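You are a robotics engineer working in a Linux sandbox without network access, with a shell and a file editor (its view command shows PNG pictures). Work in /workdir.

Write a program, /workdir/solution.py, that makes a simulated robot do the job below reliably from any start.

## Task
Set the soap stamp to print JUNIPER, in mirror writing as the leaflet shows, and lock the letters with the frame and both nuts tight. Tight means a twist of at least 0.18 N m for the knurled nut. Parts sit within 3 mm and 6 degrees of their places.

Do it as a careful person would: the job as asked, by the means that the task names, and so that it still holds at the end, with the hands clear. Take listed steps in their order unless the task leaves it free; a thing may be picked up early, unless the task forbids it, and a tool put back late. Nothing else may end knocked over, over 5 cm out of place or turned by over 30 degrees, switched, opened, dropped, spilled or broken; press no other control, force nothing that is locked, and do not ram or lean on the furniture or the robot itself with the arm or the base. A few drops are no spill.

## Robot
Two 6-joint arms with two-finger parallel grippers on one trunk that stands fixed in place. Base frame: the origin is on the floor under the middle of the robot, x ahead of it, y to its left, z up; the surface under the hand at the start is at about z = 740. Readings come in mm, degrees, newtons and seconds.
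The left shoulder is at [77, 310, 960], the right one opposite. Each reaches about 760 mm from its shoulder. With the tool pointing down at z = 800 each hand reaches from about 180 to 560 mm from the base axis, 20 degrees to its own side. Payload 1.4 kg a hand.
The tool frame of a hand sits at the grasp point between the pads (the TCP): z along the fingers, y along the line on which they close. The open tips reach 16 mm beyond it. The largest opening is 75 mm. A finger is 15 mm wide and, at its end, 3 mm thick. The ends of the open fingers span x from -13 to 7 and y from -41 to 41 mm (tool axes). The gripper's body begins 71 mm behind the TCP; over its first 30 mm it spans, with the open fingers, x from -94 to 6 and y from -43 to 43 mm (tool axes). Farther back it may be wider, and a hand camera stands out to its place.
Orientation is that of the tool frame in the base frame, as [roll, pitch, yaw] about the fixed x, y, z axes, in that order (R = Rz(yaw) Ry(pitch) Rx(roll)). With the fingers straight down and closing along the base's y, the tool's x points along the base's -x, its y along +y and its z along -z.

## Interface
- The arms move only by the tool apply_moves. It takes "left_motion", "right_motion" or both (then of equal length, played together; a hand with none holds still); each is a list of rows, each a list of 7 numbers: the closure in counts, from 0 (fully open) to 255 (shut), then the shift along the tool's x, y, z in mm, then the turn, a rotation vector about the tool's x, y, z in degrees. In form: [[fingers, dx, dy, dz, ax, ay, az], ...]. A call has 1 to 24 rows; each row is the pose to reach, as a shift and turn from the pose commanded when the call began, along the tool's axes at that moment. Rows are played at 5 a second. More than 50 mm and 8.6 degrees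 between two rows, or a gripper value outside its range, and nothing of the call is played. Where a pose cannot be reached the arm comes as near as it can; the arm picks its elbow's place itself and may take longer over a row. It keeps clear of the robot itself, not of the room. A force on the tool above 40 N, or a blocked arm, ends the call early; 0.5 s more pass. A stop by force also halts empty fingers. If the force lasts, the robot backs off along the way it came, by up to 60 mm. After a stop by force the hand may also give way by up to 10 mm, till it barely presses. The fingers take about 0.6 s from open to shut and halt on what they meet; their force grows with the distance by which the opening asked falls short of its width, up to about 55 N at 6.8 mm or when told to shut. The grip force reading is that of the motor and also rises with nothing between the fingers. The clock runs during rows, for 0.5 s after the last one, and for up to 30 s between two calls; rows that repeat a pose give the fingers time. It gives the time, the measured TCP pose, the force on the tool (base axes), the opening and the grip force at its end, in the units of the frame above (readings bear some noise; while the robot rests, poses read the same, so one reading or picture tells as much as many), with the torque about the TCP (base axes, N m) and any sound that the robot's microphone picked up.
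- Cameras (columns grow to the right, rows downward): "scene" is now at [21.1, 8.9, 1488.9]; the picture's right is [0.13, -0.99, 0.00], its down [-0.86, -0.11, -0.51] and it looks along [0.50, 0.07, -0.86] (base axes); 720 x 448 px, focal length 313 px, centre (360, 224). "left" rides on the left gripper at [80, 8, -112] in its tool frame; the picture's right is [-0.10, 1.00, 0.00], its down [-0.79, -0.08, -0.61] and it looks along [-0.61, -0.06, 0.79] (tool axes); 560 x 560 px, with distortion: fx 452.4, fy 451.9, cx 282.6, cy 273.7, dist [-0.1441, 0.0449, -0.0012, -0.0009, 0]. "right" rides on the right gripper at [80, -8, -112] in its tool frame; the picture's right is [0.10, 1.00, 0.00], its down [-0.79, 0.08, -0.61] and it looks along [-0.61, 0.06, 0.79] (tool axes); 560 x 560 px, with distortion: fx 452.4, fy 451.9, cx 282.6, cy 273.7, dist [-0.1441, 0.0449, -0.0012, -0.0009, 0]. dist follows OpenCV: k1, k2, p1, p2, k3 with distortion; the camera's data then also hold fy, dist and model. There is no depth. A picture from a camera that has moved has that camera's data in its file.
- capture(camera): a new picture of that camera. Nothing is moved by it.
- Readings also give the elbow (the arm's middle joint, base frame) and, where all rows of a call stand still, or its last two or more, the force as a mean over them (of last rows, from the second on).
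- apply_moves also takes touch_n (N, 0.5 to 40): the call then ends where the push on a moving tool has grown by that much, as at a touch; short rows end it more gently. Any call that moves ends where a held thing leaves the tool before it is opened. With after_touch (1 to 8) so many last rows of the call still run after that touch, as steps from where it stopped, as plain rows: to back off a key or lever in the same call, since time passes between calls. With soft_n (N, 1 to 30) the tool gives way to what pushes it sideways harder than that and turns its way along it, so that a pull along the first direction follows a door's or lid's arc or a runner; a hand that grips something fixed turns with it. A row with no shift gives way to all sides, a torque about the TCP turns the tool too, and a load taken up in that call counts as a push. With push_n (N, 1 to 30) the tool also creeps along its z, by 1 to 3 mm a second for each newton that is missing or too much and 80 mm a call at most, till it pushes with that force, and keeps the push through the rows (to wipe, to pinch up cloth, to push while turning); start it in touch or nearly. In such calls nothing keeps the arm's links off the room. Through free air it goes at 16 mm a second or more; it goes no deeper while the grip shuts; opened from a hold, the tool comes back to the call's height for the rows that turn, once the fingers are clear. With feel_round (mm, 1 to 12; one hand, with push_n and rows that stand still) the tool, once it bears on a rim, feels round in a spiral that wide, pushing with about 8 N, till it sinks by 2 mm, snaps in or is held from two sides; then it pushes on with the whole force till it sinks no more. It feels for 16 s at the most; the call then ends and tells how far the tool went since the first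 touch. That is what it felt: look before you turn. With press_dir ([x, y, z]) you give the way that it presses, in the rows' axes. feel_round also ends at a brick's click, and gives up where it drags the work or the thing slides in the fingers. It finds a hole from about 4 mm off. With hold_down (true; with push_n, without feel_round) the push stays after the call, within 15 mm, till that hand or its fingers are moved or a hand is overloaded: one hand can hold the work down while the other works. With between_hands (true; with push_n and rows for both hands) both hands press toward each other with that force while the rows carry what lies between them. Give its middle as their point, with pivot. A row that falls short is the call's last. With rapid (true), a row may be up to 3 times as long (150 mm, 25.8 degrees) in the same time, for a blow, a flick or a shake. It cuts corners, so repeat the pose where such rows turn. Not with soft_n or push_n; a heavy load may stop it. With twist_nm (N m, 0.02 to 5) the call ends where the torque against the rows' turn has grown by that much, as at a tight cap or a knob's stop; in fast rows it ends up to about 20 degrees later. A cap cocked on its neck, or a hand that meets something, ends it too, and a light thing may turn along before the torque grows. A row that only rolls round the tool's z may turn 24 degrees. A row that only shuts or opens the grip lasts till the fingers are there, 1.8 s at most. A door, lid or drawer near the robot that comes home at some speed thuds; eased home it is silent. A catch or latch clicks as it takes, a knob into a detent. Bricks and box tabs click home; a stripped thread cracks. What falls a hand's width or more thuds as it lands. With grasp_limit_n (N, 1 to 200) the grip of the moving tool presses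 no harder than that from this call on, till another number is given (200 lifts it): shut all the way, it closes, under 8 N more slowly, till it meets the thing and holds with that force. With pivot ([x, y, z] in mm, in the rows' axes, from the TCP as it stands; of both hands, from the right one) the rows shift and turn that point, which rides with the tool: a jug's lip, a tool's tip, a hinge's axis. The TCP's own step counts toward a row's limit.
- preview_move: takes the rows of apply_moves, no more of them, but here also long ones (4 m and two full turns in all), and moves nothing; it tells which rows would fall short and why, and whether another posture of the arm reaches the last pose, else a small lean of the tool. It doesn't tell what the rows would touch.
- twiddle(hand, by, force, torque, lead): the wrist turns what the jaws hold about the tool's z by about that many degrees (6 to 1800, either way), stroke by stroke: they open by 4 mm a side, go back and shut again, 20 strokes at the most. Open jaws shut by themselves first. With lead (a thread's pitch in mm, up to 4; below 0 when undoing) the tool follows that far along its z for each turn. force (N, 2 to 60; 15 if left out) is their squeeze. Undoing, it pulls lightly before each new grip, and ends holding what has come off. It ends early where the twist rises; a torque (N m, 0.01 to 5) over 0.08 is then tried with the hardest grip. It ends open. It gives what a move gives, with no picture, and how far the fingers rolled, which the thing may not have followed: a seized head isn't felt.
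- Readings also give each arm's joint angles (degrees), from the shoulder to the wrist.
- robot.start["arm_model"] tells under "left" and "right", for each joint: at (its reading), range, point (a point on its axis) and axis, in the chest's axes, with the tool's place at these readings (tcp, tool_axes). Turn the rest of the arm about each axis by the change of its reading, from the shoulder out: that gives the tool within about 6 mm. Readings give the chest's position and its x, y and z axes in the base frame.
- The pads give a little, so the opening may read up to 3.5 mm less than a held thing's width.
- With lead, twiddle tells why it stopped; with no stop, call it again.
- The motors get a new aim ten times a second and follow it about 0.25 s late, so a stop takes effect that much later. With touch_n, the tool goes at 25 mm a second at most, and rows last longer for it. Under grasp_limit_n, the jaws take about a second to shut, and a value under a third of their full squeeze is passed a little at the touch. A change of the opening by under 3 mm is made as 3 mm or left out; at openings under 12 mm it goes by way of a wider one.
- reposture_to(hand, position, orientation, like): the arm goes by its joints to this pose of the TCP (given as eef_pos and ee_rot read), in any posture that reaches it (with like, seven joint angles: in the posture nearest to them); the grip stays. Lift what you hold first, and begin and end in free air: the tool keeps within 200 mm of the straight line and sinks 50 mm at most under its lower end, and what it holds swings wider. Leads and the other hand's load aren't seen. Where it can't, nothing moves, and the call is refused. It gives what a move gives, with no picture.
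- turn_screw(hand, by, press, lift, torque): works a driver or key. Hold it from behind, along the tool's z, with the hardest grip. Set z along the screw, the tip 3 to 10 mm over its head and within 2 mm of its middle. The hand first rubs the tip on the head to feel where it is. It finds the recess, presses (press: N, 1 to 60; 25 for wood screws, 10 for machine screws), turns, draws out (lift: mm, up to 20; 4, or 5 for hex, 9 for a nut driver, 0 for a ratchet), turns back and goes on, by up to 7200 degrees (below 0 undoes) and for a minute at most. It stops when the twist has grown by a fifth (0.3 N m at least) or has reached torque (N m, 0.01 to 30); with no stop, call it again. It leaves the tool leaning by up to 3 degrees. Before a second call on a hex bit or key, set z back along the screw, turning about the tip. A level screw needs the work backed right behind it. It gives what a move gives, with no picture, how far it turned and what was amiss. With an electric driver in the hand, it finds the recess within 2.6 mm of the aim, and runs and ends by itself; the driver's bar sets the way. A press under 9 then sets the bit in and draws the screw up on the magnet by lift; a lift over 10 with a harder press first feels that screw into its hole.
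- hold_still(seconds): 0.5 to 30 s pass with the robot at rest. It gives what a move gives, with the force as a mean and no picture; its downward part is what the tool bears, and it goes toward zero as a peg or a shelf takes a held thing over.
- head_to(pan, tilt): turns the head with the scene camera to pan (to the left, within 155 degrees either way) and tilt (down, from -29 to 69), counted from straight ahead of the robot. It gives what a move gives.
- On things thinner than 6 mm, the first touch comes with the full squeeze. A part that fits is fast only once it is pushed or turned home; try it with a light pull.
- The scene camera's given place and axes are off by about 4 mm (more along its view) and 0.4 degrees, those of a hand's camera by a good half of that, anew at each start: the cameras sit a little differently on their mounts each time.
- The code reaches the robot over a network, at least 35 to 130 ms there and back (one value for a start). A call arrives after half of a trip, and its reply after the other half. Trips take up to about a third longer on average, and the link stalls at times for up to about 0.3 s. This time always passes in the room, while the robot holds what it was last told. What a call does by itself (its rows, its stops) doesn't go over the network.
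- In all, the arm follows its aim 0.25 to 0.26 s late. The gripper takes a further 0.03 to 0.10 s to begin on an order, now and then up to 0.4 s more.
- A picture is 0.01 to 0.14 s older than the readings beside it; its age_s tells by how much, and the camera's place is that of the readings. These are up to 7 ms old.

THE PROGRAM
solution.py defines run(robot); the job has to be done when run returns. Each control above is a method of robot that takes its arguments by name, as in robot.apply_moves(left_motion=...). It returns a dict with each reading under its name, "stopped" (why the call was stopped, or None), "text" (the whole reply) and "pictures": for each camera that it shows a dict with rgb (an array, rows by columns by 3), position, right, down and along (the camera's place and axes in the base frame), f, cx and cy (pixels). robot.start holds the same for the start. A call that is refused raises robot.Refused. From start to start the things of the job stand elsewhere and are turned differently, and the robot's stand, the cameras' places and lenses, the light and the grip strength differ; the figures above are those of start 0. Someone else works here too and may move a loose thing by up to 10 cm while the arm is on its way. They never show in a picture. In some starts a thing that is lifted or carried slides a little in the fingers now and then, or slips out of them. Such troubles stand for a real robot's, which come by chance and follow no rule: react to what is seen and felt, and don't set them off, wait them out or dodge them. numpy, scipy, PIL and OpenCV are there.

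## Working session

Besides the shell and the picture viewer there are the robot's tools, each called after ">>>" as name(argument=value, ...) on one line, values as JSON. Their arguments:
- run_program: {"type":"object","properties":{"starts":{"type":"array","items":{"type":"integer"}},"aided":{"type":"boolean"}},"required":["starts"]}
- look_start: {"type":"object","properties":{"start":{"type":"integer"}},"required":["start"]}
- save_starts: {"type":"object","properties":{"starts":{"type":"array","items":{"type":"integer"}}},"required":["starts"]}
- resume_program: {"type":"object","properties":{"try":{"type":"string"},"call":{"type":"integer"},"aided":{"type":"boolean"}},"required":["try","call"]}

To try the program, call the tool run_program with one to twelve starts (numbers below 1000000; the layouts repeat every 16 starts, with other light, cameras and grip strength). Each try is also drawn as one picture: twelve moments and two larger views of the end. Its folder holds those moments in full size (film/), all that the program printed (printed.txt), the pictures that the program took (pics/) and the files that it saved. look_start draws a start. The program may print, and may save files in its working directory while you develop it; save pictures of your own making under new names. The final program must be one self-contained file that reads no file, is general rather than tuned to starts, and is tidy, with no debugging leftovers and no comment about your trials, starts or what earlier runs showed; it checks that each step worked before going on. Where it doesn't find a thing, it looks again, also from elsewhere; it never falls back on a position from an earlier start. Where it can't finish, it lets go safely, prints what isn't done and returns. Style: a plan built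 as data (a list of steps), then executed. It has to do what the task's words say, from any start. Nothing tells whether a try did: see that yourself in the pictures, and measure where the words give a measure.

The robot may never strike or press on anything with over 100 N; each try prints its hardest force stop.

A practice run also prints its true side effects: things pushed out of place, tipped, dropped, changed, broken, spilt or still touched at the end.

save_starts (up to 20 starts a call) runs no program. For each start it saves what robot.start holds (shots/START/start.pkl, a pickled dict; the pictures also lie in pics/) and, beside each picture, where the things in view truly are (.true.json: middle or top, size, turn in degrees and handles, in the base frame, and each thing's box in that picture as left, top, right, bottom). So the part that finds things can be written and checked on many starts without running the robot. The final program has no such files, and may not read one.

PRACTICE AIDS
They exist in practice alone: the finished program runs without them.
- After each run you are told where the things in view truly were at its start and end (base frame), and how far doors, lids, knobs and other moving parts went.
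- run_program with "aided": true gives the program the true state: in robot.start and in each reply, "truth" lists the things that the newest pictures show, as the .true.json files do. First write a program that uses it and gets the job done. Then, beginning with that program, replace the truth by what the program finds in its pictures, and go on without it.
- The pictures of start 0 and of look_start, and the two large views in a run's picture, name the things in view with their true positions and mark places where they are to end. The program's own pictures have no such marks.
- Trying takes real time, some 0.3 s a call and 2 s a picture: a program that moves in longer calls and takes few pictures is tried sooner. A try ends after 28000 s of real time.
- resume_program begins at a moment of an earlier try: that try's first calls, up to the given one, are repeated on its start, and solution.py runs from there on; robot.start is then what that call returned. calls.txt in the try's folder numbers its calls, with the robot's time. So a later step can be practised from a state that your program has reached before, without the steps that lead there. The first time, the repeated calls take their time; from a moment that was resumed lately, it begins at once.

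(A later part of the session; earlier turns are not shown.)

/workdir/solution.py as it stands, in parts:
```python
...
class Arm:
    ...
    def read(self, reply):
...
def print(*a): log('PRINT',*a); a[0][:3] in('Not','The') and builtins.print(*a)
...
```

>>> run_program(starts=[425,441,457,431,432,433,434,436,437,438,439,443], aided=true)

```text
start 425: the program ran to its end; ended at 1802 s after 794 calls; force stops 0; side effects: none; picture: runs/033_start425/film.png
truly, at the start (base frame, mm): type holder middle [635.0, 62.0, 760.0], turned -88.0 degrees; letter j type block middle [432.0, 100.0, 752.0], turned -94.0 degrees; letter u type block middle [579.0, -88.0, 756.0], turned -63.0 degrees; letter n type block middle [514.0, 274.0, 752.0], turned -3.0 degrees; letter i type block middle [452.0, -132.0, 760.0], turned -173.0 degrees; letter p type block middle [469.0, 204.0, 760.0], turned -90.0 degrees; letter e type block middle [563.0, 218.0, 760.0], turned 41.0 degrees; letter r type block middle [424.0, 23.0, 746.0], turned 170.0 degrees; locking frame middle [536.0, 40.0, 759.0], turned -90.0 degrees; knurled nut middle [485.0, 80.0, 758.0], turned -19.0 degrees; knurled nut middle [407.0, -85.0, 750.0], turned -68.0 degrees; letter l type block middle [469.0, -1.0, 760.0], turned -90.0 degrees; type board middle [505.0, 40.0, 747.0], turned -90.0 degrees; letter a type block middle [469.0, 122.0, 760.0], turned -90.0 degrees; face cloth middle [561.0, 390.0, 760.0], its own corners [[648.0, 425.0, 772.0], [572.0, 350.0, 742.0], [636.0, 347.0, 747.0], [445.0, 487.0, 750.0]], 28% lying open; gift tray middle [615.0, -320.0, 754.0], turned -90.0 degrees
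truly, at the end (base frame, mm): type holder middle [597.0, 61.0, 760.0], turned -87.0 degrees; letter j type block middle [598.0, 24.0, 766.0], turned -88.0 degrees; letter u type block middle [598.0, 36.0, 766.0], turned -88.0 degrees; letter n type block middle [598.0, 48.0, 766.0], turned 92.0 degrees; letter i type block middle [597.0, 60.0, 766.0], turned 92.0 degrees; letter p type block middle [597.0, 72.0, 766.0], turned -88.0 degrees; letter e type block middle [596.0, 84.0, 766.0], turned -88.0 degrees; letter r type block middle [596.0, 98.0, 766.0], turned -89.0 degrees; locking frame middle [597.0, 61.0, 764.0], turned -88.0 degrees; knurled nut middle [594.0, 129.0, 778.0], turned -137.0 degrees; knurled nut middle [600.0, -7.0, 778.0], turned 3.0 degrees; face cloth middle [561.0, 390.0, 760.0], its own corners [[648.0, 425.0, 772.0], [572.0, 350.0, 742.0], [636.0, 347.0, 747.0], [445.0, 487.0, 750.0]], 28% lying open; new lavender soap bar middle [423.0, -764.0, 770.0], turned -1.0 degrees; gift tray middle [615.0, -320.0, 754.0], turned -90.0 degrees; new lavender soap bar middle [420.0, -821.0, 770.0], turned 1.0 degrees
The stamp is set to JUNIPER and locked.

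start 441: the program ran to its end; ended at 1942 s after 873 calls; force stops 0; side effects: none; picture: runs/033_start441/film.png
truly, at the start (base frame, mm): type holder middle [635.0, 63.0, 760.0], turned -88.0 degrees; letter j type block middle [432.0, 101.0, 752.0], turned -94.0 degrees; letter u type block middle [579.0, -88.0, 756.0], turned -63.0 degrees; letter n type block middle [514.0, 274.0, 752.0], turned -3.0 degrees; letter i type block middle [452.0, -132.0, 760.0], turned -173.0 degrees; letter p type block middle [469.0, 204.0, 760.0], turned -90.0 degrees; letter e type block middle [563.0, 218.0, 760.0], turned 42.0 degrees; letter r type block middle [424.0, 23.0, 746.0], turned 170.0 degrees; locking frame middle [536.0, 40.0, 759.0], turned -90.0 degrees; knurled nut middle [485.0, 80.0, 758.0], turned -19.0 degrees; knurled nut middle [407.0, -85.0, 750.0], turned -68.0 degrees; letter l type block middle [469.0, -1.0, 760.0], turned -90.0 degrees; type board middle [505.0, 40.0, 747.0], turned -90.0 degrees; letter a type block middle [469.0, 122.0, 760.0], turned -90.0 degrees; face cloth middle [561.0, 390.0, 760.0], its own corners [[648.0, 425.0, 772.0], [572.0, 350.0, 742.0], [636.0, 347.0, 747.0], [444.0, 487.0, 750.0]], 28% lying open; gift tray middle [615.0, -320.0, 754.0], turned -90.0 degrees
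truly, at the end (base frame, mm): type holder middle [593.0, 60.0, 760.0], turned -90.0 degrees; letter j type block middle [593.0, 23.0, 766.0], turned -91.0 degrees; letter u type block middle [593.0, 35.0, 766.0], turned -91.0 degrees; letter n type block middle [593.0, 47.0, 766.0], turned 89.0 degrees; letter i type block middle [593.0, 59.0, 766.0], turned 89.0 degrees; letter p type block middle [594.0, 71.0, 766.0], turned -91.0 degrees; letter e type block middle [594.0, 83.0, 766.0], turned -91.0 degrees; letter r type block middle [594.0, 96.0, 766.0], turned -91.0 degrees; locking frame middle [593.0, 60.0, 764.0], turned -91.0 degrees; knurled nut middle [593.0, 128.0, 778.0], turned -148.0 degrees; knurled nut middle [593.0, -8.0, 778.0], turned 43.0 degrees; face cloth middle [561.0, 390.0, 760.0], its own corners [[648.0, 425.0, 772.0], [572.0, 350.0, 742.0], [637.0, 348.0, 747.0], [444.0, 487.0, 750.0]], 29% lying open; new lavender soap bar middle [423.0, -764.0, 770.0], turned -1.0 degrees; gift tray middle [615.0, -320.0, 754.0], turned -90.0 degrees; new lavender soap bar middle [420.0, -821.0, 770.0], turned 1.0 degrees
The stamp is set to JUNIPER and locked.

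start 457: the program ran to its end; ended at 1780 s after 819 calls; force stops 0; side effects: none; picture: runs/033_start457/film.png
truly, at the start (base frame, mm): type holder middle [635.0, 62.0, 760.0], turned -88.0 degrees; letter j type block middle [432.0, 100.0, 752.0], turned -94.0 degrees; letter u type block middle [579.0, -88.0, 756.0], turned -63.0 degrees; letter n type block middle [514.0, 274.0, 752.0], turned -3.0 degrees; letter i type block middle [452.0, -132.0, 760.0], turned -173.0 degrees; letter p type block middle [469.0, 204.0, 760.0], turned -90.0 degrees; letter e type block middle [563.0, 218.0, 760.0], turned 41.0 degrees; letter r type block middle [424.0, 23.0, 746.0], turned 170.0 degrees; locking frame middle [536.0, 40.0, 759.0], turned -90.0 degrees; knurled nut middle [485.0, 80.0, 758.0], turned -19.0 degrees; knurled nut middle [407.0, -85.0, 750.0], turned -68.0 degrees; letter l type block middle [469.0, -1.0, 760.0], turned -90.0 degrees; type board middle [505.0, 40.0, 747.0], turned -90.0 degrees; letter a type block middle [469.0, 122.0, 760.0], turned -90.0 degrees; face cloth middle [561.0, 390.0, 760.0], its own corners [[648.0, 425.0, 772.0], [572.0, 350.0, 742.0], [636.0, 347.0, 747.0], [445.0, 487.0, 750.0]], 28% lying open; gift tray middle [615.0, -320.0, 754.0], turned -90.0 degrees
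truly, at the end (base frame, mm): type holder middle [595.0, 60.0, 760.0], turned -89.0 degrees; letter j type block middle [595.0, 24.0, 766.0], turned -90.0 degrees; letter u type block middle [595.0, 36.0, 766.0], turned -90.0 degrees; letter n type block middle [595.0, 48.0, 766.0], turned 90.0 degrees; letter i type block middle [595.0, 60.0, 766.0], turned 90.0 degrees; letter p type block middle [594.0, 72.0, 766.0], turned -90.0 degrees; letter e type block middle [594.0, 84.0, 766.0], turned -90.0 degrees; letter r type block middle [594.0, 97.0, 766.0], turned -90.0 degrees; locking frame middle [595.0, 60.0, 764.0], turned -90.0 degrees; knurled nut middle [594.0, 128.0, 778.0], turned -153.0 degrees; knurled nut middle [595.0, -8.0, 778.0], turned 67.0 degrees; face cloth middle [561.0, 390.0, 760.0], its own corners [[648.0, 425.0, 772.0], [572.0, 350.0, 742.0], [636.0, 347.0, 747.0], [445.0, 487.0, 750.0]], 28% lying open; new lavender soap bar middle [423.0, -764.0, 770.0], turned -1.0 degrees; gift tray middle [615.0, -320.0, 754.0], turned -90.0 degrees; new lavender soap bar middle [420.0, -821.0, 770.0], turned 1.0 degrees
The stamp is set to JUNIPER and locked.

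start 431: the program ran to its end; ended at 1338 s after 620 calls; force stops 0; side effects: none; picture: runs/033_start431/film.png
truly, at the start (base frame, mm): type holder middle [466.0, 220.0, 760.0], turned -91.0 degrees; letter j type block middle [369.0, 319.0, 760.0], turned 143.0 degrees; letter u type block middle [341.0, -10.0, 746.0], turned 111.0 degrees; letter n type block middle [327.0, 199.0, 760.0], turned -18.0 degrees; letter i type block middle [372.0, 45.0, 760.0], turned -175.0 degrees; letter p type block middle [298.0, 350.0, 760.0], turned -169.0 degrees; letter e type block middle [344.0, 105.0, 760.0], turned 15.0 degrees; letter r type block middle [359.0, 413.0, 746.0], turned 32.0 degrees; locking frame middle [388.0, 199.0, 759.0], turned -90.0 degrees; knurled nut middle [465.0, 374.0, 750.0], turned 102.0 degrees; knurled nut middle [281.0, 103.0, 750.0], turned 15.0 degrees; letter l type block middle [321.0, 158.0, 760.0], turned -90.0 degrees; letter a type block middle [321.0, 281.0, 760.0], turned -90.0 degrees; type board middle [357.0, 199.0, 747.0], turned -90.0 degrees; gift tray middle [465.0, -170.0, 754.0], turned -90.0 degrees; leaflet middle [627.0, 182.0, 873.0], turned -88.0 degrees
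truly, at the end (base frame, mm): type holder middle [466.0, 219.0, 760.0], turned -92.0 degrees; letter j type block middle [465.0, 182.0, 766.0], turned -92.0 degrees; letter u type block middle [465.0, 194.0, 766.0], turned -92.0 degrees; letter n type block middle [466.0, 206.0, 766.0], turned 88.0 degrees; letter i type block middle [466.0, 218.0, 766.0], turned -92.0 degrees; letter p type block middle [466.0, 230.0, 766.0], turned -92.0 degrees; letter e type block middle [467.0, 242.0, 766.0], turned -92.0 degrees; letter r type block middle [467.0, 255.0, 766.0], turned -92.0 degrees; locking frame middle [466.0, 219.0, 764.0], turned -93.0 degrees; knurled nut middle [464.0, 151.0, 778.0], turned -64.0 degrees; knurled nut middle [469.0, 287.0, 778.0], turned -176.0 degrees; new lavender soap bar middle [273.0, -614.0, 770.0], turned -1.0 degrees; face cloth middle [412.0, 538.0, 759.0], its own corners [[499.0, 575.0, 772.0], [422.0, 500.0, 742.0], [487.0, 497.0, 744.0], [293.0, 633.0, 749.0]], 29% lying open; new lavender soap bar middle [270.0, -671.0, 770.0], turned 1.0 degrees; letter a type block middle [321.0, 281.0, 760.0], turned -90.0 degrees; date sign middle [395.0, -640.0, 770.0], turned -90.0 degrees
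The stamp is set to JUNIPER and locked.

start 432: the program ran to its end; ended at 1415 s after 633 calls; force stops 0; side effects: none; picture: runs/033_start432/film.png
truly, at the start (base frame, mm): type holder middle [528.0, 40.0, 760.0], turned -90.0 degrees; letter j type block middle [332.0, 214.0, 752.0], turned -81.0 degrees; letter u type block middle [369.0, -83.0, 760.0], turned -90.0 degrees; letter n type block middle [439.0, 259.0, 751.0], turned -166.0 degrees; letter i type block middle [478.0, -78.0, 752.0], turned 166.0 degrees; letter p type block middle [409.0, 239.0, 757.0], turned -159.0 degrees; letter e type block middle [403.0, -149.0, 760.0], turned 57.0 degrees; letter r type block middle [374.0, 167.0, 760.0], turned 8.0 degrees; locking frame middle [436.0, 40.0, 759.0], turned -90.0 degrees; knurled nut middle [457.0, 155.0, 758.0], turned -56.0 degrees; knurled nut middle [334.0, 76.0, 750.0], turned 89.0 degrees; letter a type block middle [369.0, 122.0, 760.0], turned -90.0 degrees; letter l type block middle [369.0, -1.0, 760.0], turned -90.0 degrees; type board middle [405.0, 40.0, 747.0], turned -90.0 degrees; face cloth middle [461.0, 390.0, 760.0], its own corners [[548.0, 425.0, 772.0], [472.0, 350.0, 742.0], [536.0, 347.0, 747.0], [345.0, 487.0, 750.0]], 28% lying open; gift tray middle [515.0, -320.0, 754.0], turned -90.0 degrees
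truly, at the end (base frame, mm): type holder middle [513.0, 39.0, 760.0], turned -95.0 degrees; letter j type block middle [509.0, 2.0, 766.0], turned -95.0 degrees; letter u type block middle [510.0, 14.0, 766.0], turned -95.0 degrees; letter n type block middle [511.0, 26.0, 766.0], turned -95.0 degrees; letter i type block middle [512.0, 38.0, 766.0], turned 85.0 degrees; letter p type block middle [513.0, 50.0, 766.0], turned -95.0 degrees; letter e type block middle [514.0, 62.0, 766.0], turned -96.0 degrees; letter r type block middle [516.0, 75.0, 766.0], turned -96.0 degrees; locking frame middle [512.0, 39.0, 764.0], turned 84.0 degrees; knurled nut middle [519.0, 107.0, 778.0], turned 2.0 degrees; knurled nut middle [506.0, -29.0, 778.0], turned -40.0 degrees; face cloth middle [461.0, 390.0, 760.0], its own corners [[548.0, 425.0, 772.0], [472.0, 350.0, 742.0], [537.0, 347.0, 747.0], [345.0, 487.0, 750.0]], 29% lying open; new lavender soap bar middle [323.0, -764.0, 770.0], turned -1.0 degrees; gift tray middle [515.0, -320.0, 754.0], turned -90.0 degrees; guest soap middle [606.0, 455.0, 752.0], turned -87.0 degrees; new lavender soap bar middle [320.0, -821.0, 770.0], turned 1.0 degrees
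The stamp is set to JUNIPER and locked.

start 433: the program ran to its end; ended at 1626 s after 732 calls; force stops 0; side effects: none; picture: runs/033_start433/film.png
truly, at the start (base frame, mm): type holder middle [581.0, 45.0, 760.0], turned -90.0 degrees; letter j type block middle [530.0, 73.0, 752.0], turned -178.0 degrees; letter u type block middle [480.0, -137.0, 760.0], turned 94.0 degrees; letter n type block middle [367.0, 221.0, 746.0], turned 166.0 degrees; letter i type block middle [443.0, -86.0, 760.0], turned -156.0 degrees; letter p type block middle [528.0, 193.0, 756.0], turned 97.0 degrees; letter e type block middle [419.0, -42.0, 760.0], turned -90.0 degrees; letter r type block middle [376.0, 85.0, 746.0], turned 171.0 degrees; locking frame middle [486.0, 40.0, 759.0], turned -90.0 degrees; knurled nut middle [498.0, 240.0, 751.0], turned -173.0 degrees; knurled nut middle [434.0, 69.0, 758.0], turned 94.0 degrees; letter l type block middle [419.0, -1.0, 760.0], turned -90.0 degrees; face cloth middle [511.0, 390.0, 760.0], its own corners [[598.0, 425.0, 772.0], [522.0, 350.0, 742.0], [586.0, 347.0, 747.0], [395.0, 487.0, 750.0]], 28% lying open; type board middle [455.0, 40.0, 747.0], turned -90.0 degrees; letter a type block middle [419.0, 122.0, 760.0], turned -90.0 degrees; gift tray middle [565.0, -320.0, 754.0], turned -90.0 degrees
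truly, at the end (base frame, mm): type holder middle [554.0, 47.0, 760.0], turned -93.0 degrees; letter j type block middle [552.0, 10.0, 766.0], turned -93.0 degrees; letter u type block middle [553.0, 22.0, 766.0], turned -93.0 degrees; letter n type block middle [554.0, 34.0, 766.0], turned 87.0 degrees; letter i type block middle [554.0, 46.0, 766.0], turned 87.0 degrees; letter p type block middle [555.0, 58.0, 766.0], turned -94.0 degrees; letter e type block middle [555.0, 70.0, 766.0], turned -94.0 degrees; letter r type block middle [556.0, 84.0, 766.0], turned -94.0 degrees; locking frame middle [554.0, 48.0, 764.0], turned -94.0 degrees; knurled nut middle [550.0, -21.0, 778.0], turned 32.0 degrees; knurled nut middle [558.0, 115.0, 778.0], turned -64.0 degrees; face cloth middle [511.0, 390.0, 760.0], its own corners [[598.0, 425.0, 772.0], [522.0, 350.0, 742.0], [586.0, 347.0, 747.0], [395.0, 487.0, 750.0]], 28% lying open; new lavender soap bar middle [373.0, -764.0, 770.0], turned -1.0 degrees; gift tray middle [565.0, -320.0, 754.0], turned -90.0 degrees; letter a type block middle [419.0, 122.0, 760.0], turned -90.0 degrees; guest soap middle [656.0, 455.0, 752.0], turned -87.0 degrees
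The stamp is set to JUNIPER and locked.

start 434: the program ran to its end; ended at 1321 s after 600 calls; force stops 0; side effects: none; picture: runs/033_start434/film.png
truly, at the start (base frame, mm): type holder middle [521.0, 76.0, 760.0], turned -88.0 degrees; letter j type block middle [356.0, 37.0, 760.0], turned -48.0 degrees; letter u type block middle [449.0, -156.0, 760.0], turned 26.0 degrees; letter n type block middle [446.0, 245.0, 752.0], turned 33.0 degrees; letter i type block middle [316.0, 144.0, 746.0], turned 63.0 degrees; letter p type block middle [387.0, 202.0, 760.0], turned 156.0 degrees; letter e type block middle [341.0, -117.0, 760.0], turned 23.0 degrees; letter r type block middle [363.0, 68.0, 760.0], turned -92.0 degrees; locking frame middle [429.0, 25.0, 759.0], turned -92.0 degrees; knurled nut middle [430.0, 165.0, 758.0], turned 88.0 degrees; knurled nut middle [385.0, -97.0, 758.0], turned 133.0 degrees; letter a type block middle [364.0, 109.0, 760.0], turned -92.0 degrees; letter l type block middle [360.0, -14.0, 760.0], turned -92.0 degrees; type board middle [398.0, 26.0, 747.0], turned -92.0 degrees; gift tray middle [515.0, -320.0, 754.0], turned -90.0 degrees; face cloth middle [461.0, 390.0, 760.0], its own corners [[548.0, 425.0, 772.0], [472.0, 350.0, 742.0], [536.0, 347.0, 747.0], [345.0, 487.0, 750.0]], 28% lying open
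truly, at the end (base frame, mm): type holder middle [500.0, 76.0, 760.0], turned -97.0 degrees; letter j type block middle [495.0, 39.0, 766.0], turned -97.0 degrees; letter u type block middle [497.0, 51.0, 766.0], turned -97.0 degrees; letter n type block middle [498.0, 63.0, 766.0], turned 83.0 degrees; letter i type block middle [500.0, 74.0, 766.0], turned -97.0 degrees; letter p type block middle [501.0, 86.0, 766.0], turned -97.0 degrees; letter e type block middle [502.0, 98.0, 766.0], turned -97.0 degrees; letter r type block middle [504.0, 111.0, 766.0], turned -97.0 degrees; locking frame middle [500.0, 76.0, 764.0], turned 83.0 degrees; knurled nut middle [492.0, 8.0, 778.0], turned -75.0 degrees; knurled nut middle [508.0, 143.0, 778.0], turned 38.0 degrees; face cloth middle [461.0, 390.0, 760.0], its own corners [[548.0, 425.0, 772.0], [472.0, 350.0, 742.0], [536.0, 347.0, 747.0], [345.0, 487.0, 750.0]], 28% lying open; new lavender soap bar middle [323.0, -764.0, 770.0], turned -1.0 degrees; gift tray middle [515.0, -320.0, 754.0], turned -90.0 degrees; guest soap middle [606.0, 455.0, 752.0], turned -87.0 degrees; date sign middle [445.0, -790.0, 770.0], turned -90.0 degrees
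The stamp is set to JUNIPER and locked.

start 436: the program ran to its end; ended at 1662 s after 711 calls; force stops 0; side effects: none; picture: runs/033_start436/film.png
truly, at the start (base frame, mm): type holder middle [530.0, 213.0, 760.0], turned -96.0 degrees; letter j type block middle [334.0, 173.0, 752.0], turned 2.0 degrees; letter u type block middle [388.0, -65.0, 746.0], turned -10.0 degrees; letter n type block middle [383.0, 344.0, 752.0], turned 151.0 degrees; letter i type block middle [489.0, -18.0, 746.0], turned -164.0 degrees; letter p type block middle [373.0, 269.0, 760.0], turned -178.0 degrees; letter e type block middle [454.0, 30.0, 760.0], turned 119.0 degrees; letter r type block middle [422.0, 265.0, 760.0], turned 63.0 degrees; locking frame middle [436.0, 140.0, 759.0], turned -90.0 degrees; knurled nut middle [334.0, 22.0, 750.0], turned 9.0 degrees; knurled nut middle [428.0, -14.0, 758.0], turned 75.0 degrees; letter a type block middle [369.0, 222.0, 760.0], turned -90.0 degrees; letter l type block middle [369.0, 99.0, 760.0], turned -90.0 degrees; type board middle [405.0, 140.0, 747.0], turned -90.0 degrees; new lavender soap bar middle [323.0, -664.0, 770.0], turned -1.0 degrees; date sign middle [445.0, -690.0, 770.0], turned -90.0 degrees
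truly, at the end (base frame, mm): type holder middle [513.0, 214.0, 760.0], turned -96.0 degrees; letter j type block middle [509.0, 177.0, 766.0], turned -96.0 degrees; letter u type block middle [511.0, 189.0, 766.0], turned -96.0 degrees; letter n type block middle [512.0, 201.0, 766.0], turned -96.0 degrees; letter i type block middle [513.0, 213.0, 766.0], turned -96.0 degrees; letter p type block middle [514.0, 225.0, 766.0], turned -96.0 degrees; letter e type block middle [516.0, 236.0, 766.0], turned -96.0 degrees; letter r type block middle [517.0, 249.0, 766.0], turned -96.0 degrees; locking frame middle [513.0, 214.0, 764.0], turned 83.0 degrees; knurled nut middle [506.0, 146.0, 778.0], turned 158.0 degrees; knurled nut middle [521.0, 281.0, 778.0], turned 136.0 degrees; new lavender soap bar middle [323.0, -664.0, 770.0], turned -1.0 degrees; face cloth middle [461.0, 490.0, 760.0], its own corners [[548.0, 525.0, 772.0], [472.0, 450.0, 742.0], [536.0, 447.0, 747.0], [344.0, 587.0, 750.0]], 28% lying open; new lavender soap bar middle [320.0, -721.0, 770.0], turned 1.0 degrees; date sign middle [445.0, -690.0, 770.0], turned -90.0 degrees; sign holder middle [445.0, -690.0, 750.0], turned -90.0 degrees
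The stamp is set to JUNIPER and locked.

start 437: the program ran to its end; ended at 1316 s after 631 calls; force stops 0; side effects: none; picture: runs/033_start437/film.png
truly, at the start (base frame, mm): type holder middle [417.0, 81.0, 760.0], turned 90.0 degrees; letter j type block middle [297.0, -32.0, 760.0], turned 170.0 degrees; letter u type block middle [324.0, -92.0, 760.0], turned 60.0 degrees; letter n type block middle [233.0, 107.0, 752.0], turned 160.0 degrees; letter i type block middle [317.0, -177.0, 746.0], turned 64.0 degrees; letter p type block middle [252.0, 226.0, 760.0], turned 14.0 degrees; letter e type block middle [264.0, -167.0, 746.0], turned -85.0 degrees; letter r type block middle [275.0, 45.0, 760.0], turned 21.0 degrees; locking frame middle [336.0, 40.0, 759.0], turned -90.0 degrees; knurled nut middle [313.0, 191.0, 758.0], turned 148.0 degrees; knurled nut middle [376.0, -164.0, 750.0], turned -151.0 degrees; letter l type block middle [269.0, -1.0, 760.0], turned -90.0 degrees; letter a type block middle [269.0, 122.0, 760.0], turned -90.0 degrees; type board middle [305.0, 40.0, 747.0], turned -90.0 degrees; gift tray middle [415.0, -320.0, 754.0], turned -90.0 degrees; leaflet middle [580.0, 38.0, 873.0], turned -89.0 degrees
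truly, at the end (base frame, mm): type holder middle [418.0, 81.0, 760.0], turned 89.0 degrees; letter j type block middle [418.0, 118.0, 766.0], turned 89.0 degrees; letter u type block middle [418.0, 106.0, 766.0], turned 89.0 degrees; letter n type block middle [418.0, 94.0, 766.0], turned -91.0 degrees; letter i type block middle [417.0, 82.0, 766.0], turned -91.0 degrees; letter p type block middle [418.0, 70.0, 766.0], turned 89.0 degrees; letter e type block middle [418.0, 58.0, 766.0], turned 89.0 degrees; letter r type block middle [418.0, 45.0, 766.0], turned 89.0 degrees; locking frame middle [418.0, 80.0, 764.0], turned -91.0 degrees; knurled nut middle [417.0, 13.0, 778.0], turned 96.0 degrees; knurled nut middle [418.0, 149.0, 778.0], turned -152.0 degrees; face cloth middle [361.0, 390.0, 760.0], its own corners [[448.0, 425.0, 772.0], [372.0, 350.0, 742.0], [436.0, 347.0, 747.0], [245.0, 487.0, 750.0]], 28% lying open; gift tray middle [415.0, -320.0, 754.0], turned -90.0 degrees; guest soap middle [506.0, 455.0, 752.0], turned -87.0 degrees; slatted soap dish middle [512.0, 343.0, 749.0], turned -90.0 degrees; date sign middle [345.0, -790.0, 770.0], turned -90.0 degrees
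The stamp is set to JUNIPER and locked.

start 438: the program ran to its end; ended at 1254 s after 598 calls; force stops 0; side effects: none; picture: runs/033_start438/film.png
truly, at the start (base frame, mm): type holder middle [528.0, 140.0, 760.0], turned -90.0 degrees; letter j type block middle [367.0, 267.0, 760.0], turned -180.0 degrees; letter u type block middle [337.0, 43.0, 752.0], turned 2.0 degrees; letter n type block middle [451.0, 328.0, 760.0], turned 103.0 degrees; letter i type block middle [337.0, 121.0, 752.0], turned 180.0 degrees; letter p type block middle [411.0, 343.0, 756.0], turned 162.0 degrees; letter e type block middle [383.0, -12.0, 760.0], turned 39.0 degrees; letter r type block middle [477.0, 123.0, 752.0], turned 21.0 degrees; locking frame middle [436.0, 140.0, 759.0], turned -90.0 degrees; knurled nut middle [451.0, 275.0, 758.0], turned -31.0 degrees; knurled nut middle [351.0, 180.0, 758.0], turned 55.0 degrees; letter a type block middle [369.0, 222.0, 760.0], turned -90.0 degrees; type board middle [405.0, 140.0, 747.0], turned -90.0 degrees; letter l type block middle [369.0, 99.0, 760.0], turned -90.0 degrees; face cloth middle [461.0, 490.0, 760.0], its own corners [[548.0, 525.0, 772.0], [472.0, 450.0, 742.0], [536.0, 447.0, 747.0], [345.0, 587.0, 750.0]], 28% lying open; gift tray middle [515.0, -220.0, 754.0], turned -90.0 degrees
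truly, at the end (base frame, mm): type holder middle [527.0, 140.0, 760.0], turned -90.0 degrees; letter j type block middle [527.0, 103.0, 766.0], turned -90.0 degrees; letter u type block middle [527.0, 115.0, 766.0], turned -90.0 degrees; letter n type block middle [527.0, 127.0, 766.0], turned 90.0 degrees; letter i type block middle [527.0, 139.0, 766.0], turned 90.0 degrees; letter p type block middle [527.0, 151.0, 766.0], turned -90.0 degrees; letter e type block middle [527.0, 163.0, 766.0], turned -90.0 degrees; letter r type block middle [526.0, 176.0, 766.0], turned -90.0 degrees; locking frame middle [526.0, 140.0, 764.0], turned -90.0 degrees; knurled nut middle [526.0, 208.0, 778.0], turned -135.0 degrees; knurled nut middle [527.0, 72.0, 778.0], turned -168.0 degrees; face cloth middle [461.0, 490.0, 760.0], its own corners [[548.0, 525.0, 772.0], [472.0, 450.0, 742.0], [536.0, 447.0, 747.0], [345.0, 587.0, 750.0]], 28% lying open; new lavender soap bar middle [323.0, -664.0, 770.0], turned -1.0 degrees; new lavender soap bar middle [320.0, -721.0, 770.0], turned 1.0 degrees; letter a type block middle [369.0, 222.0, 760.0], turned -90.0 degrees; date sign middle [445.0, -690.0, 770.0], turned -90.0 degrees
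The stamp is set to JUNIPER and locked.

start 439: the program ran to its end; ended at 1551 s after 695 calls; force stops 0; side effects: none; picture: runs/033_start439/film.png
truly, at the start (base frame, mm): type holder middle [526.0, -41.0, 760.0], turned -91.0 degrees; letter j type block middle [488.0, 105.0, 746.0], turned 156.0 degrees; letter u type block middle [480.0, -199.0, 756.0], turned -103.0 degrees; letter n type block middle [412.0, 170.0, 760.0], turned -12.0 degrees; letter i type block middle [334.0, -5.0, 752.0], turned -12.0 degrees; letter p type block middle [355.0, 195.0, 746.0], turned 105.0 degrees; letter e type block middle [391.0, -6.0, 760.0], turned -25.0 degrees; letter r type block middle [417.0, -167.0, 760.0], turned -34.0 degrees; locking frame middle [436.0, -10.0, 759.0], turned -90.0 degrees; knurled nut middle [394.0, 125.0, 758.0], turned -123.0 degrees; knurled nut middle [412.0, -215.0, 750.0], turned 168.0 degrees; letter a type block middle [369.0, 72.0, 760.0], turned -90.0 degrees; letter l type block middle [369.0, -51.0, 760.0], turned -90.0 degrees; type board middle [405.0, -10.0, 747.0], turned -90.0 degrees; gift tray middle [515.0, -370.0, 754.0], turned -90.0 degrees; face cloth middle [461.0, 340.0, 760.0], its own corners [[548.0, 375.0, 772.0], [472.0, 300.0, 742.0], [536.0, 297.0, 747.0], [345.0, 437.0, 750.0]], 28% lying open
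truly, at the end (base frame, mm): type holder middle [525.0, -41.0, 760.0], turned -92.0 degrees; letter j type block middle [524.0, -78.0, 766.0], turned -92.0 degrees; letter u type block middle [524.0, -66.0, 766.0], turned -92.0 degrees; letter n type block middle [524.0, -54.0, 766.0], turned -92.0 degrees; letter i type block middle [525.0, -42.0, 766.0], turned -92.0 degrees; letter p type block middle [525.0, -30.0, 766.0], turned -92.0 degrees; letter e type block middle [525.0, -18.0, 766.0], turned -92.0 degrees; letter r type block middle [526.0, -4.0, 766.0], turned -92.0 degrees; locking frame middle [524.0, -41.0, 764.0], turned -92.0 degrees; knurled nut middle [523.0, -109.0, 778.0], turned -105.0 degrees; knurled nut middle [527.0, 27.0, 778.0], turned 4.0 degrees; face cloth middle [461.0, 340.0, 760.0], its own corners [[548.0, 375.0, 772.0], [472.0, 300.0, 742.0], [536.0, 297.0, 747.0], [345.0, 437.0, 750.0]], 28% lying open; gift tray middle [515.0, -370.0, 754.0], turned -90.0 degrees; guest soap middle [606.0, 405.0, 752.0], turned -87.0 degrees; slatted soap dish middle [612.0, 293.0, 749.0], turned -90.0 degrees; letter a type block middle [369.0, 72.0, 760.0], turned -90.0 degrees
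The stamp is set to JUNIPER and locked.

start 443: the program ran to its end; ended at 1081 s after 525 calls; force stops 0; side effects: none; picture: runs/033_start443/film.png
truly, at the start (base frame, mm): type holder middle [476.0, 213.0, 760.0], turned -89.0 degrees; letter j type block middle [307.0, 342.0, 760.0], turned -33.0 degrees; letter u type block middle [282.0, 132.0, 752.0], turned 179.0 degrees; letter n type block middle [281.0, 298.0, 752.0], turned 60.0 degrees; letter i type block middle [319.0, 26.0, 760.0], turned -90.0 degrees; letter p type block middle [280.0, 206.0, 752.0], turned -67.0 degrees; letter e type block middle [284.0, 245.0, 752.0], turned 176.0 degrees; letter r type block middle [365.0, 314.0, 760.0], turned -167.0 degrees; locking frame middle [386.0, 190.0, 759.0], turned -90.0 degrees; knurled nut middle [426.0, 381.0, 750.0], turned 91.0 degrees; knurled nut middle [383.0, 50.0, 758.0], turned 90.0 degrees; letter a type block middle [319.0, 272.0, 760.0], turned -90.0 degrees; letter l type block middle [319.0, 149.0, 760.0], turned -90.0 degrees; type board middle [355.0, 190.0, 747.0], turned -90.0 degrees; gift tray middle [465.0, -170.0, 754.0], turned -90.0 degrees; face cloth middle [411.0, 540.0, 760.0], its own corners [[498.0, 575.0, 772.0], [422.0, 500.0, 742.0], [486.0, 497.0, 747.0], [294.0, 637.0, 750.0]], 28% lying open
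truly, at the end (base frame, mm): type holder middle [477.0, 213.0, 760.0], turned -90.0 degrees; letter j type block middle [477.0, 176.0, 766.0], turned -90.0 degrees; letter u type block middle [477.0, 188.0, 766.0], turned -90.0 degrees; letter n type block middle [477.0, 200.0, 766.0], turned 90.0 degrees; letter i type block middle [477.0, 212.0, 766.0], turned 90.0 degrees; letter p type block middle [476.0, 224.0, 766.0], turned -90.0 degrees; letter e type block middle [476.0, 236.0, 766.0], turned -90.0 degrees; letter r type block middle [476.0, 248.0, 766.0], turned -90.0 degrees; locking frame middle [477.0, 213.0, 764.0], turned -90.0 degrees; knurled nut middle [476.0, 281.0, 778.0], turned -100.0 degrees; knurled nut middle [477.0, 145.0, 778.0], turned -56.0 degrees; new lavender soap bar middle [273.0, -614.0, 770.0], turned -1.0 degrees; face cloth middle [411.0, 540.0, 760.0], its own corners [[498.0, 575.0, 772.0], [422.0, 500.0, 742.0], [486.0, 497.0, 747.0], [294.0, 637.0, 750.0]], 28% lying open; new lavender soap bar middle [270.0, -671.0, 770.0], turned 1.0 degrees; date sign middle [395.0, -640.0, 770.0], turned -90.0 degrees; letter a type block middle [319.0, 272.0, 760.0], turned -90.0 degrees
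The stamp is set to JUNIPER and locked.
```

```bash
cd /workdir; cat dev/sum.sh; dev/sum.sh 033 | cut -c1-200; grep -h TIGHT runs/033_start43[1278]/log.txt | cut -c1-140
```

```text
#!/bin/bash
for d in /workdir/runs/$1_start*; do echo "== ${d##*start}"; grep -h "SETBACK\|PICK FAILED\|CRASH\|END\|sound\|heard${2:+\|$2}" $d/log.txt | sed 's/  */ /g; s/^\[\([0-9]*\) [0-9]*s\]/\1/' | cut -c1-130; done
== 425
794 END cpu 340
== 431
620 END cpu 256
== 432
633 END cpu 310
== 433
225 PICK FAILED 74.9
732 END cpu 312
== 434
600 END cpu 279
== 436
711 END cpu 345
== 437
258 SETBACK the left arm stopped: stopped in row 5 (left hand): the held thing left the tool; the commanded pose is now the measur
631 END cpu 257
== 438
213 PICK FAILED 75.0
598 END cpu 222
== 439
155 SETBACK the right arm stopped: stopped in row 17 (right hand): the held thing left the tool; the commanded pose is now the mea
512 SETBACK the right arm stopped: stopped in row 19 (right hand): the held thing left the tool; the commanded pose is now the mea
695 END cpu 286
== 441
233 SETBACK the left arm stopped: stopped in row 22 (left hand): the held thing left the tool; the commanded pose is now the measu
577 PICK FAILED 74.5
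873 END cpu 381
== 443
525 END cpu 211
== 457
148 PICK FAILED 75.0
819 END cpu 339
[538 1226s] TIGHT 1 13 2 19 19 16 27 19 19 18 21 26 22 24
[582 1275s] TIGHT -1 34 29 24 24 36 28 37 31 33 30 24 34 35 34 36 35 41 40 43 46 43 48 44 55
[602 1303s] TIGHT 1 11 5 46 40 37 39 40 44 48 46 52
[615 1322s] TIGHT -1 5 8 42 70 56
[545 1275s] TIGHT 1 19 2 14 12 15 17 15 23 16 18 20 27 16 20 22 17 20 25 29
[587 1330s] TIGHT -1 31 36 25 29 30 38 37 41 22 27 37 25 27 16 26 42 29 36 37 40 43 49 46 45
[614 1370s] TIGHT 1 16 15 32 47 42 37 53 38 44 42 37 42 44 49 45 61
[628 1397s] TIGHT -1 5 5 33 51 57
[540 1197s] TIGHT 1 26 17 17 10 10 21 13 19 14 11 19 19 15 15 14 19 11 17 20 22 20 22 23 27
[586 1246s] TIGHT -1 36 20 22 29 31 21 25 29 36 30 34 33 35 28 44 33 35 38 43 50 44 41 50 49
[613 1280s] TIGHT 1 17 0 29 27 22 15 9 27 40 51 38 45 48 41 46 47 56
[626 1300s] TIGHT -1 5 5 37 65 58
[501 1134s] TIGHT 1 12 3 18 14 18 15 18 18 26 18 21 31
[539 1177s] TIGHT -1 29 21 23 24 34 22 23 26 33 26 29 26 26 33 33 35 33 46 34 42 38 55 43 47
[572 1214s] TIGHT 1 23 3 26 23 45 35 37 35 40 42 35 45 48 45 30 23 24 29 30 32 46 42 57
[594 1243s] TIGHT -1 13 10 38 41 51 37 31 27 23 32 43 53 55
```

View /workdir/runs/033_start437/film.png

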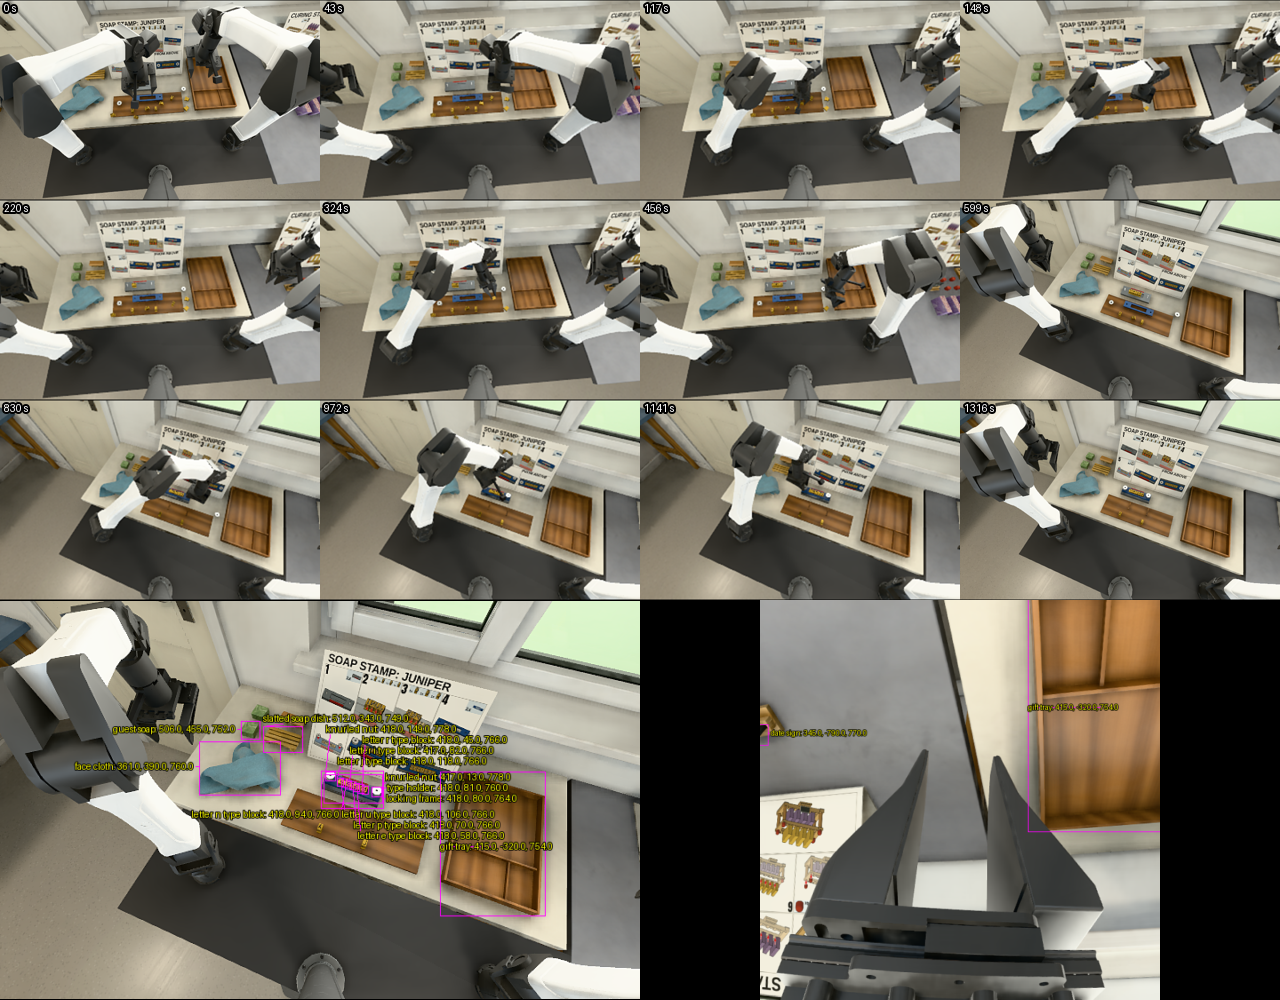

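```bash
cd /workdir && ./build.sh && wc solution.py && awk 'length>120{print FILENAME": "FNR": "length}' src/*.py; python3 - <<'E'
import ast,re,collections
s=open('/workdir/solution.py').read(); t=ast.parse(s)
words=collections.Counter(re.findall(r'[A-Za-z_]\w*',s))
defs=set()
for n in ast.walk(t):
    if isinstance(n,(ast.FunctionDef,ast.ClassDef)): defs.add(n.name)
    if isinstance(n,ast.Name) and isinstance(n.ctx,ast.Store): defs.add(n.id)
    if isinstance(n,ast.Attribute) and isinstance(n.ctx,ast.Store): defs.add(n.attr)
    if isinstance(n,ast.alias): defs.add((n.asname or n.name))
loads={n.id for n in ast.walk(t) if isinstance(n,ast.Name) and isinstance(n.ctx,ast.Load)}|{n.attr for n in ast.walk(t) if isinstance(n,ast.Attribute) and isinstance(n.ctx,ast.Load)}
print('never read:',sorted(defs-loads))
for f in ast.walk(t):
    if isinstance(f,ast.FunctionDef):
        L={n.id for n in ast.walk(f) if isinstance(n,ast.Name) and isinstance(n.ctx,ast.Load)}
        St={n.id for n in ast.walk(f) if isinstance(n,ast.Name) and isinstance(n.ctx,ast.Store)}|{a.arg for a in f.args.args}
        if St-L-{'_'}: print(f.name,St-L-{'_'})
E
grep -n "truth\|open(\|pickle\|print(" solution.py; sed -n 1,95p src/20_shapes.py
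```

```text
  2361  14232 120038 solution.py
src/30_vision.py: 37: 122
src/30_vision.py: 95: 123
src/30_vision.py: 102: 122
src/40_calibration.py: 177: 121
src/50_world.py: 13: 157
src/60_motion.py: 87: 122
src/60_motion.py: 88: 122
src/70_planning.py: 80: 122
src/70_planning.py: 139: 121
src/75_lookout.py: 90: 121
src/80_job.py: 408: 125
never read: ['_', 'labels', 'run']
find_large {'labels'}
release {'self'}
2349:            print(f'{title}: {setback}')
2361:    print('Not done: ' + '; '.join(step[0] for step in undone) if undone else f'The stamp is set to {WORD} and locked.')
# ------------------------------------------------------------------------------------------------------ shapes

class Shape:
    """A rigid part made of boxes and upright posts, with the edges and colours that a camera sees of it."""

    def __init__(self, spacing, middle):
        self.spacing, self.middle = spacing, np.array([0., 0, middle])
        self.boxes, self.posts, self.patches = [], [], []
        self.edges = np.zeros((0, 6))
        self.paints = {}

    def line(self, a, b):
        a, b = np.array(a, float), np.array(b, float)
        count = max(1, round(norm(b - a) / self.spacing))
        points = a + np.outer((np.arange(count) + .75) / (count + .5), b - a)
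        self.edges = np.vstack([self.edges, np.c_[points, np.tile((b - a) / count, (count, 1))]])

    def loop(self, corners):
        for a, b in zip(corners, corners[1:] + corners[:1]):
            self.line(a, b)

    def rectangle(self, x, y0, y1, z):
        self.loop([(-x, y0, z), (x, y0, z), (x, y1, z), (-x, y1, z)])

    def cage(self, x, y, z0, z1):
        for z in (z0, z1):
            self.rectangle(x, -y, y, z)
        for a, b in grid([-x, x], [-y, y]):
            self.line((a, b, z0), (a, b, z1))

    def ring(self, x, z, radius):
        count = max(10, round(2 * np.pi * radius / self.spacing))
        spokes = turn('z', np.arange(count) * 360 / count)
        along = spokes[:, :3, 1] * 2 * np.pi * radius / count
        self.edges = np.vstack([self.edges, np.c_[act(spokes, (radius, 0, z)) + (x, 0, 0), along]])

    def box(self, x0, x1, y0, y1, z0, z1):
        self.boxes.append((np.array([x0, y0, z0], np.float32), np.array([x1, y1, z1], np.float32)))
        return self

    def walls(self, x, y, inner_x, inner_y, z0, z1):
        self.box(-x, -inner_x, -y, y, z0, z1).box(inner_x, x, -y, y, z0, z1)
        self.box(-x, x, -y, -inner_y, z0, z1).box(-x, x, inner_y, y, z0, z1)

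    def paint(self, colour, points, area):
        """Spots of a colour on one face; area is that face's outward normal times its size."""
        spots = np.c_[points, np.tile(np.divide(area, len(points)), (len(points), 1))]
        self.paints[colour] = np.vstack([self.paints.get(colour, np.zeros((0, 6))), spots])

    @functools.cache
    def corners(self):
        spokes = turn('z', np.arange(0, 360, 22.5))[:, :3, 0]
        return np.vstack([grid(*zip(low, high)) for low, high in self.boxes]
                         + [spokes * r + (x, 0, z) for x, z0, z1, r in self.posts for z in (z0, z1)])

    def distance(self, points):
        """Signed distance from the surface."""
        over = [abs(points - (low + high) / 2) - (high - low) / 2 for low, high in self.boxes]
        over += [np.stack([np.hypot(points[..., 0] - x, points[..., 1]) - r,
                           abs(points[..., 2] - (z0 + z1) / 2) - (z1 - z0) / 2], -1) for x, z0, z1, r in self.posts]
        return np.min([norm(np.maximum(o, 0), axis=-1) + np.minimum(o.max(-1), 0) for o in over], 0)

    def hides(self, points, eyes):
        """Whether the part stands between each eye and each point."""
        points = np.moveaxis(points.astype(np.float32), -1, 0)
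        rays = [e[:, None] - p + 1e-4 for e, p in zip(eyes.astype(np.float32).T, points)]
        skin = .12

        def slab(axis, low, high):
            a, b = (low + skin - points[axis]) / rays[axis], (high - skin - points[axis]) / rays[axis]
            return np.minimum(a, b), np.maximum(a, b)

        def tube(x, radius):
            square = rays[0] ** 2 + rays[1] ** 2
            mid = -((points[0] - x) * rays[0] + points[1] * rays[1]) / square
            half = mid ** 2 - ((points[0] - x) ** 2 + points[1] ** 2 - (radius - skin) ** 2) / square
            return mid - np.sqrt(np.maximum(half, 0)), mid + np.sqrt(np.maximum(half, 0))

        def crossed(spans):
            enter, leave = 0, 1
            for a, b in spans:
                enter, leave = np.maximum(enter, a), np.minimum(leave, b)
            return enter < leave

        hidden = np.zeros(rays[0].shape, bool)
        for low, high in self.boxes:
            hidden |= crossed(slab(k, low[k], high[k]) for k in range(3))
        for x, z0, z1, radius in self.posts:
            hidden |= crossed([slab(2, z0, z1), tube(x, radius)])
        return hidden

    def outline(self, eyes):
        """Edge pieces (middle, extent) seen from each eye, with the index of that eye."""
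        pieces = [np.broadcast_to(self.edges, (len(eyes),) + self.edges.shape)]
        for x, z0, z1, radius in self.posts:
```

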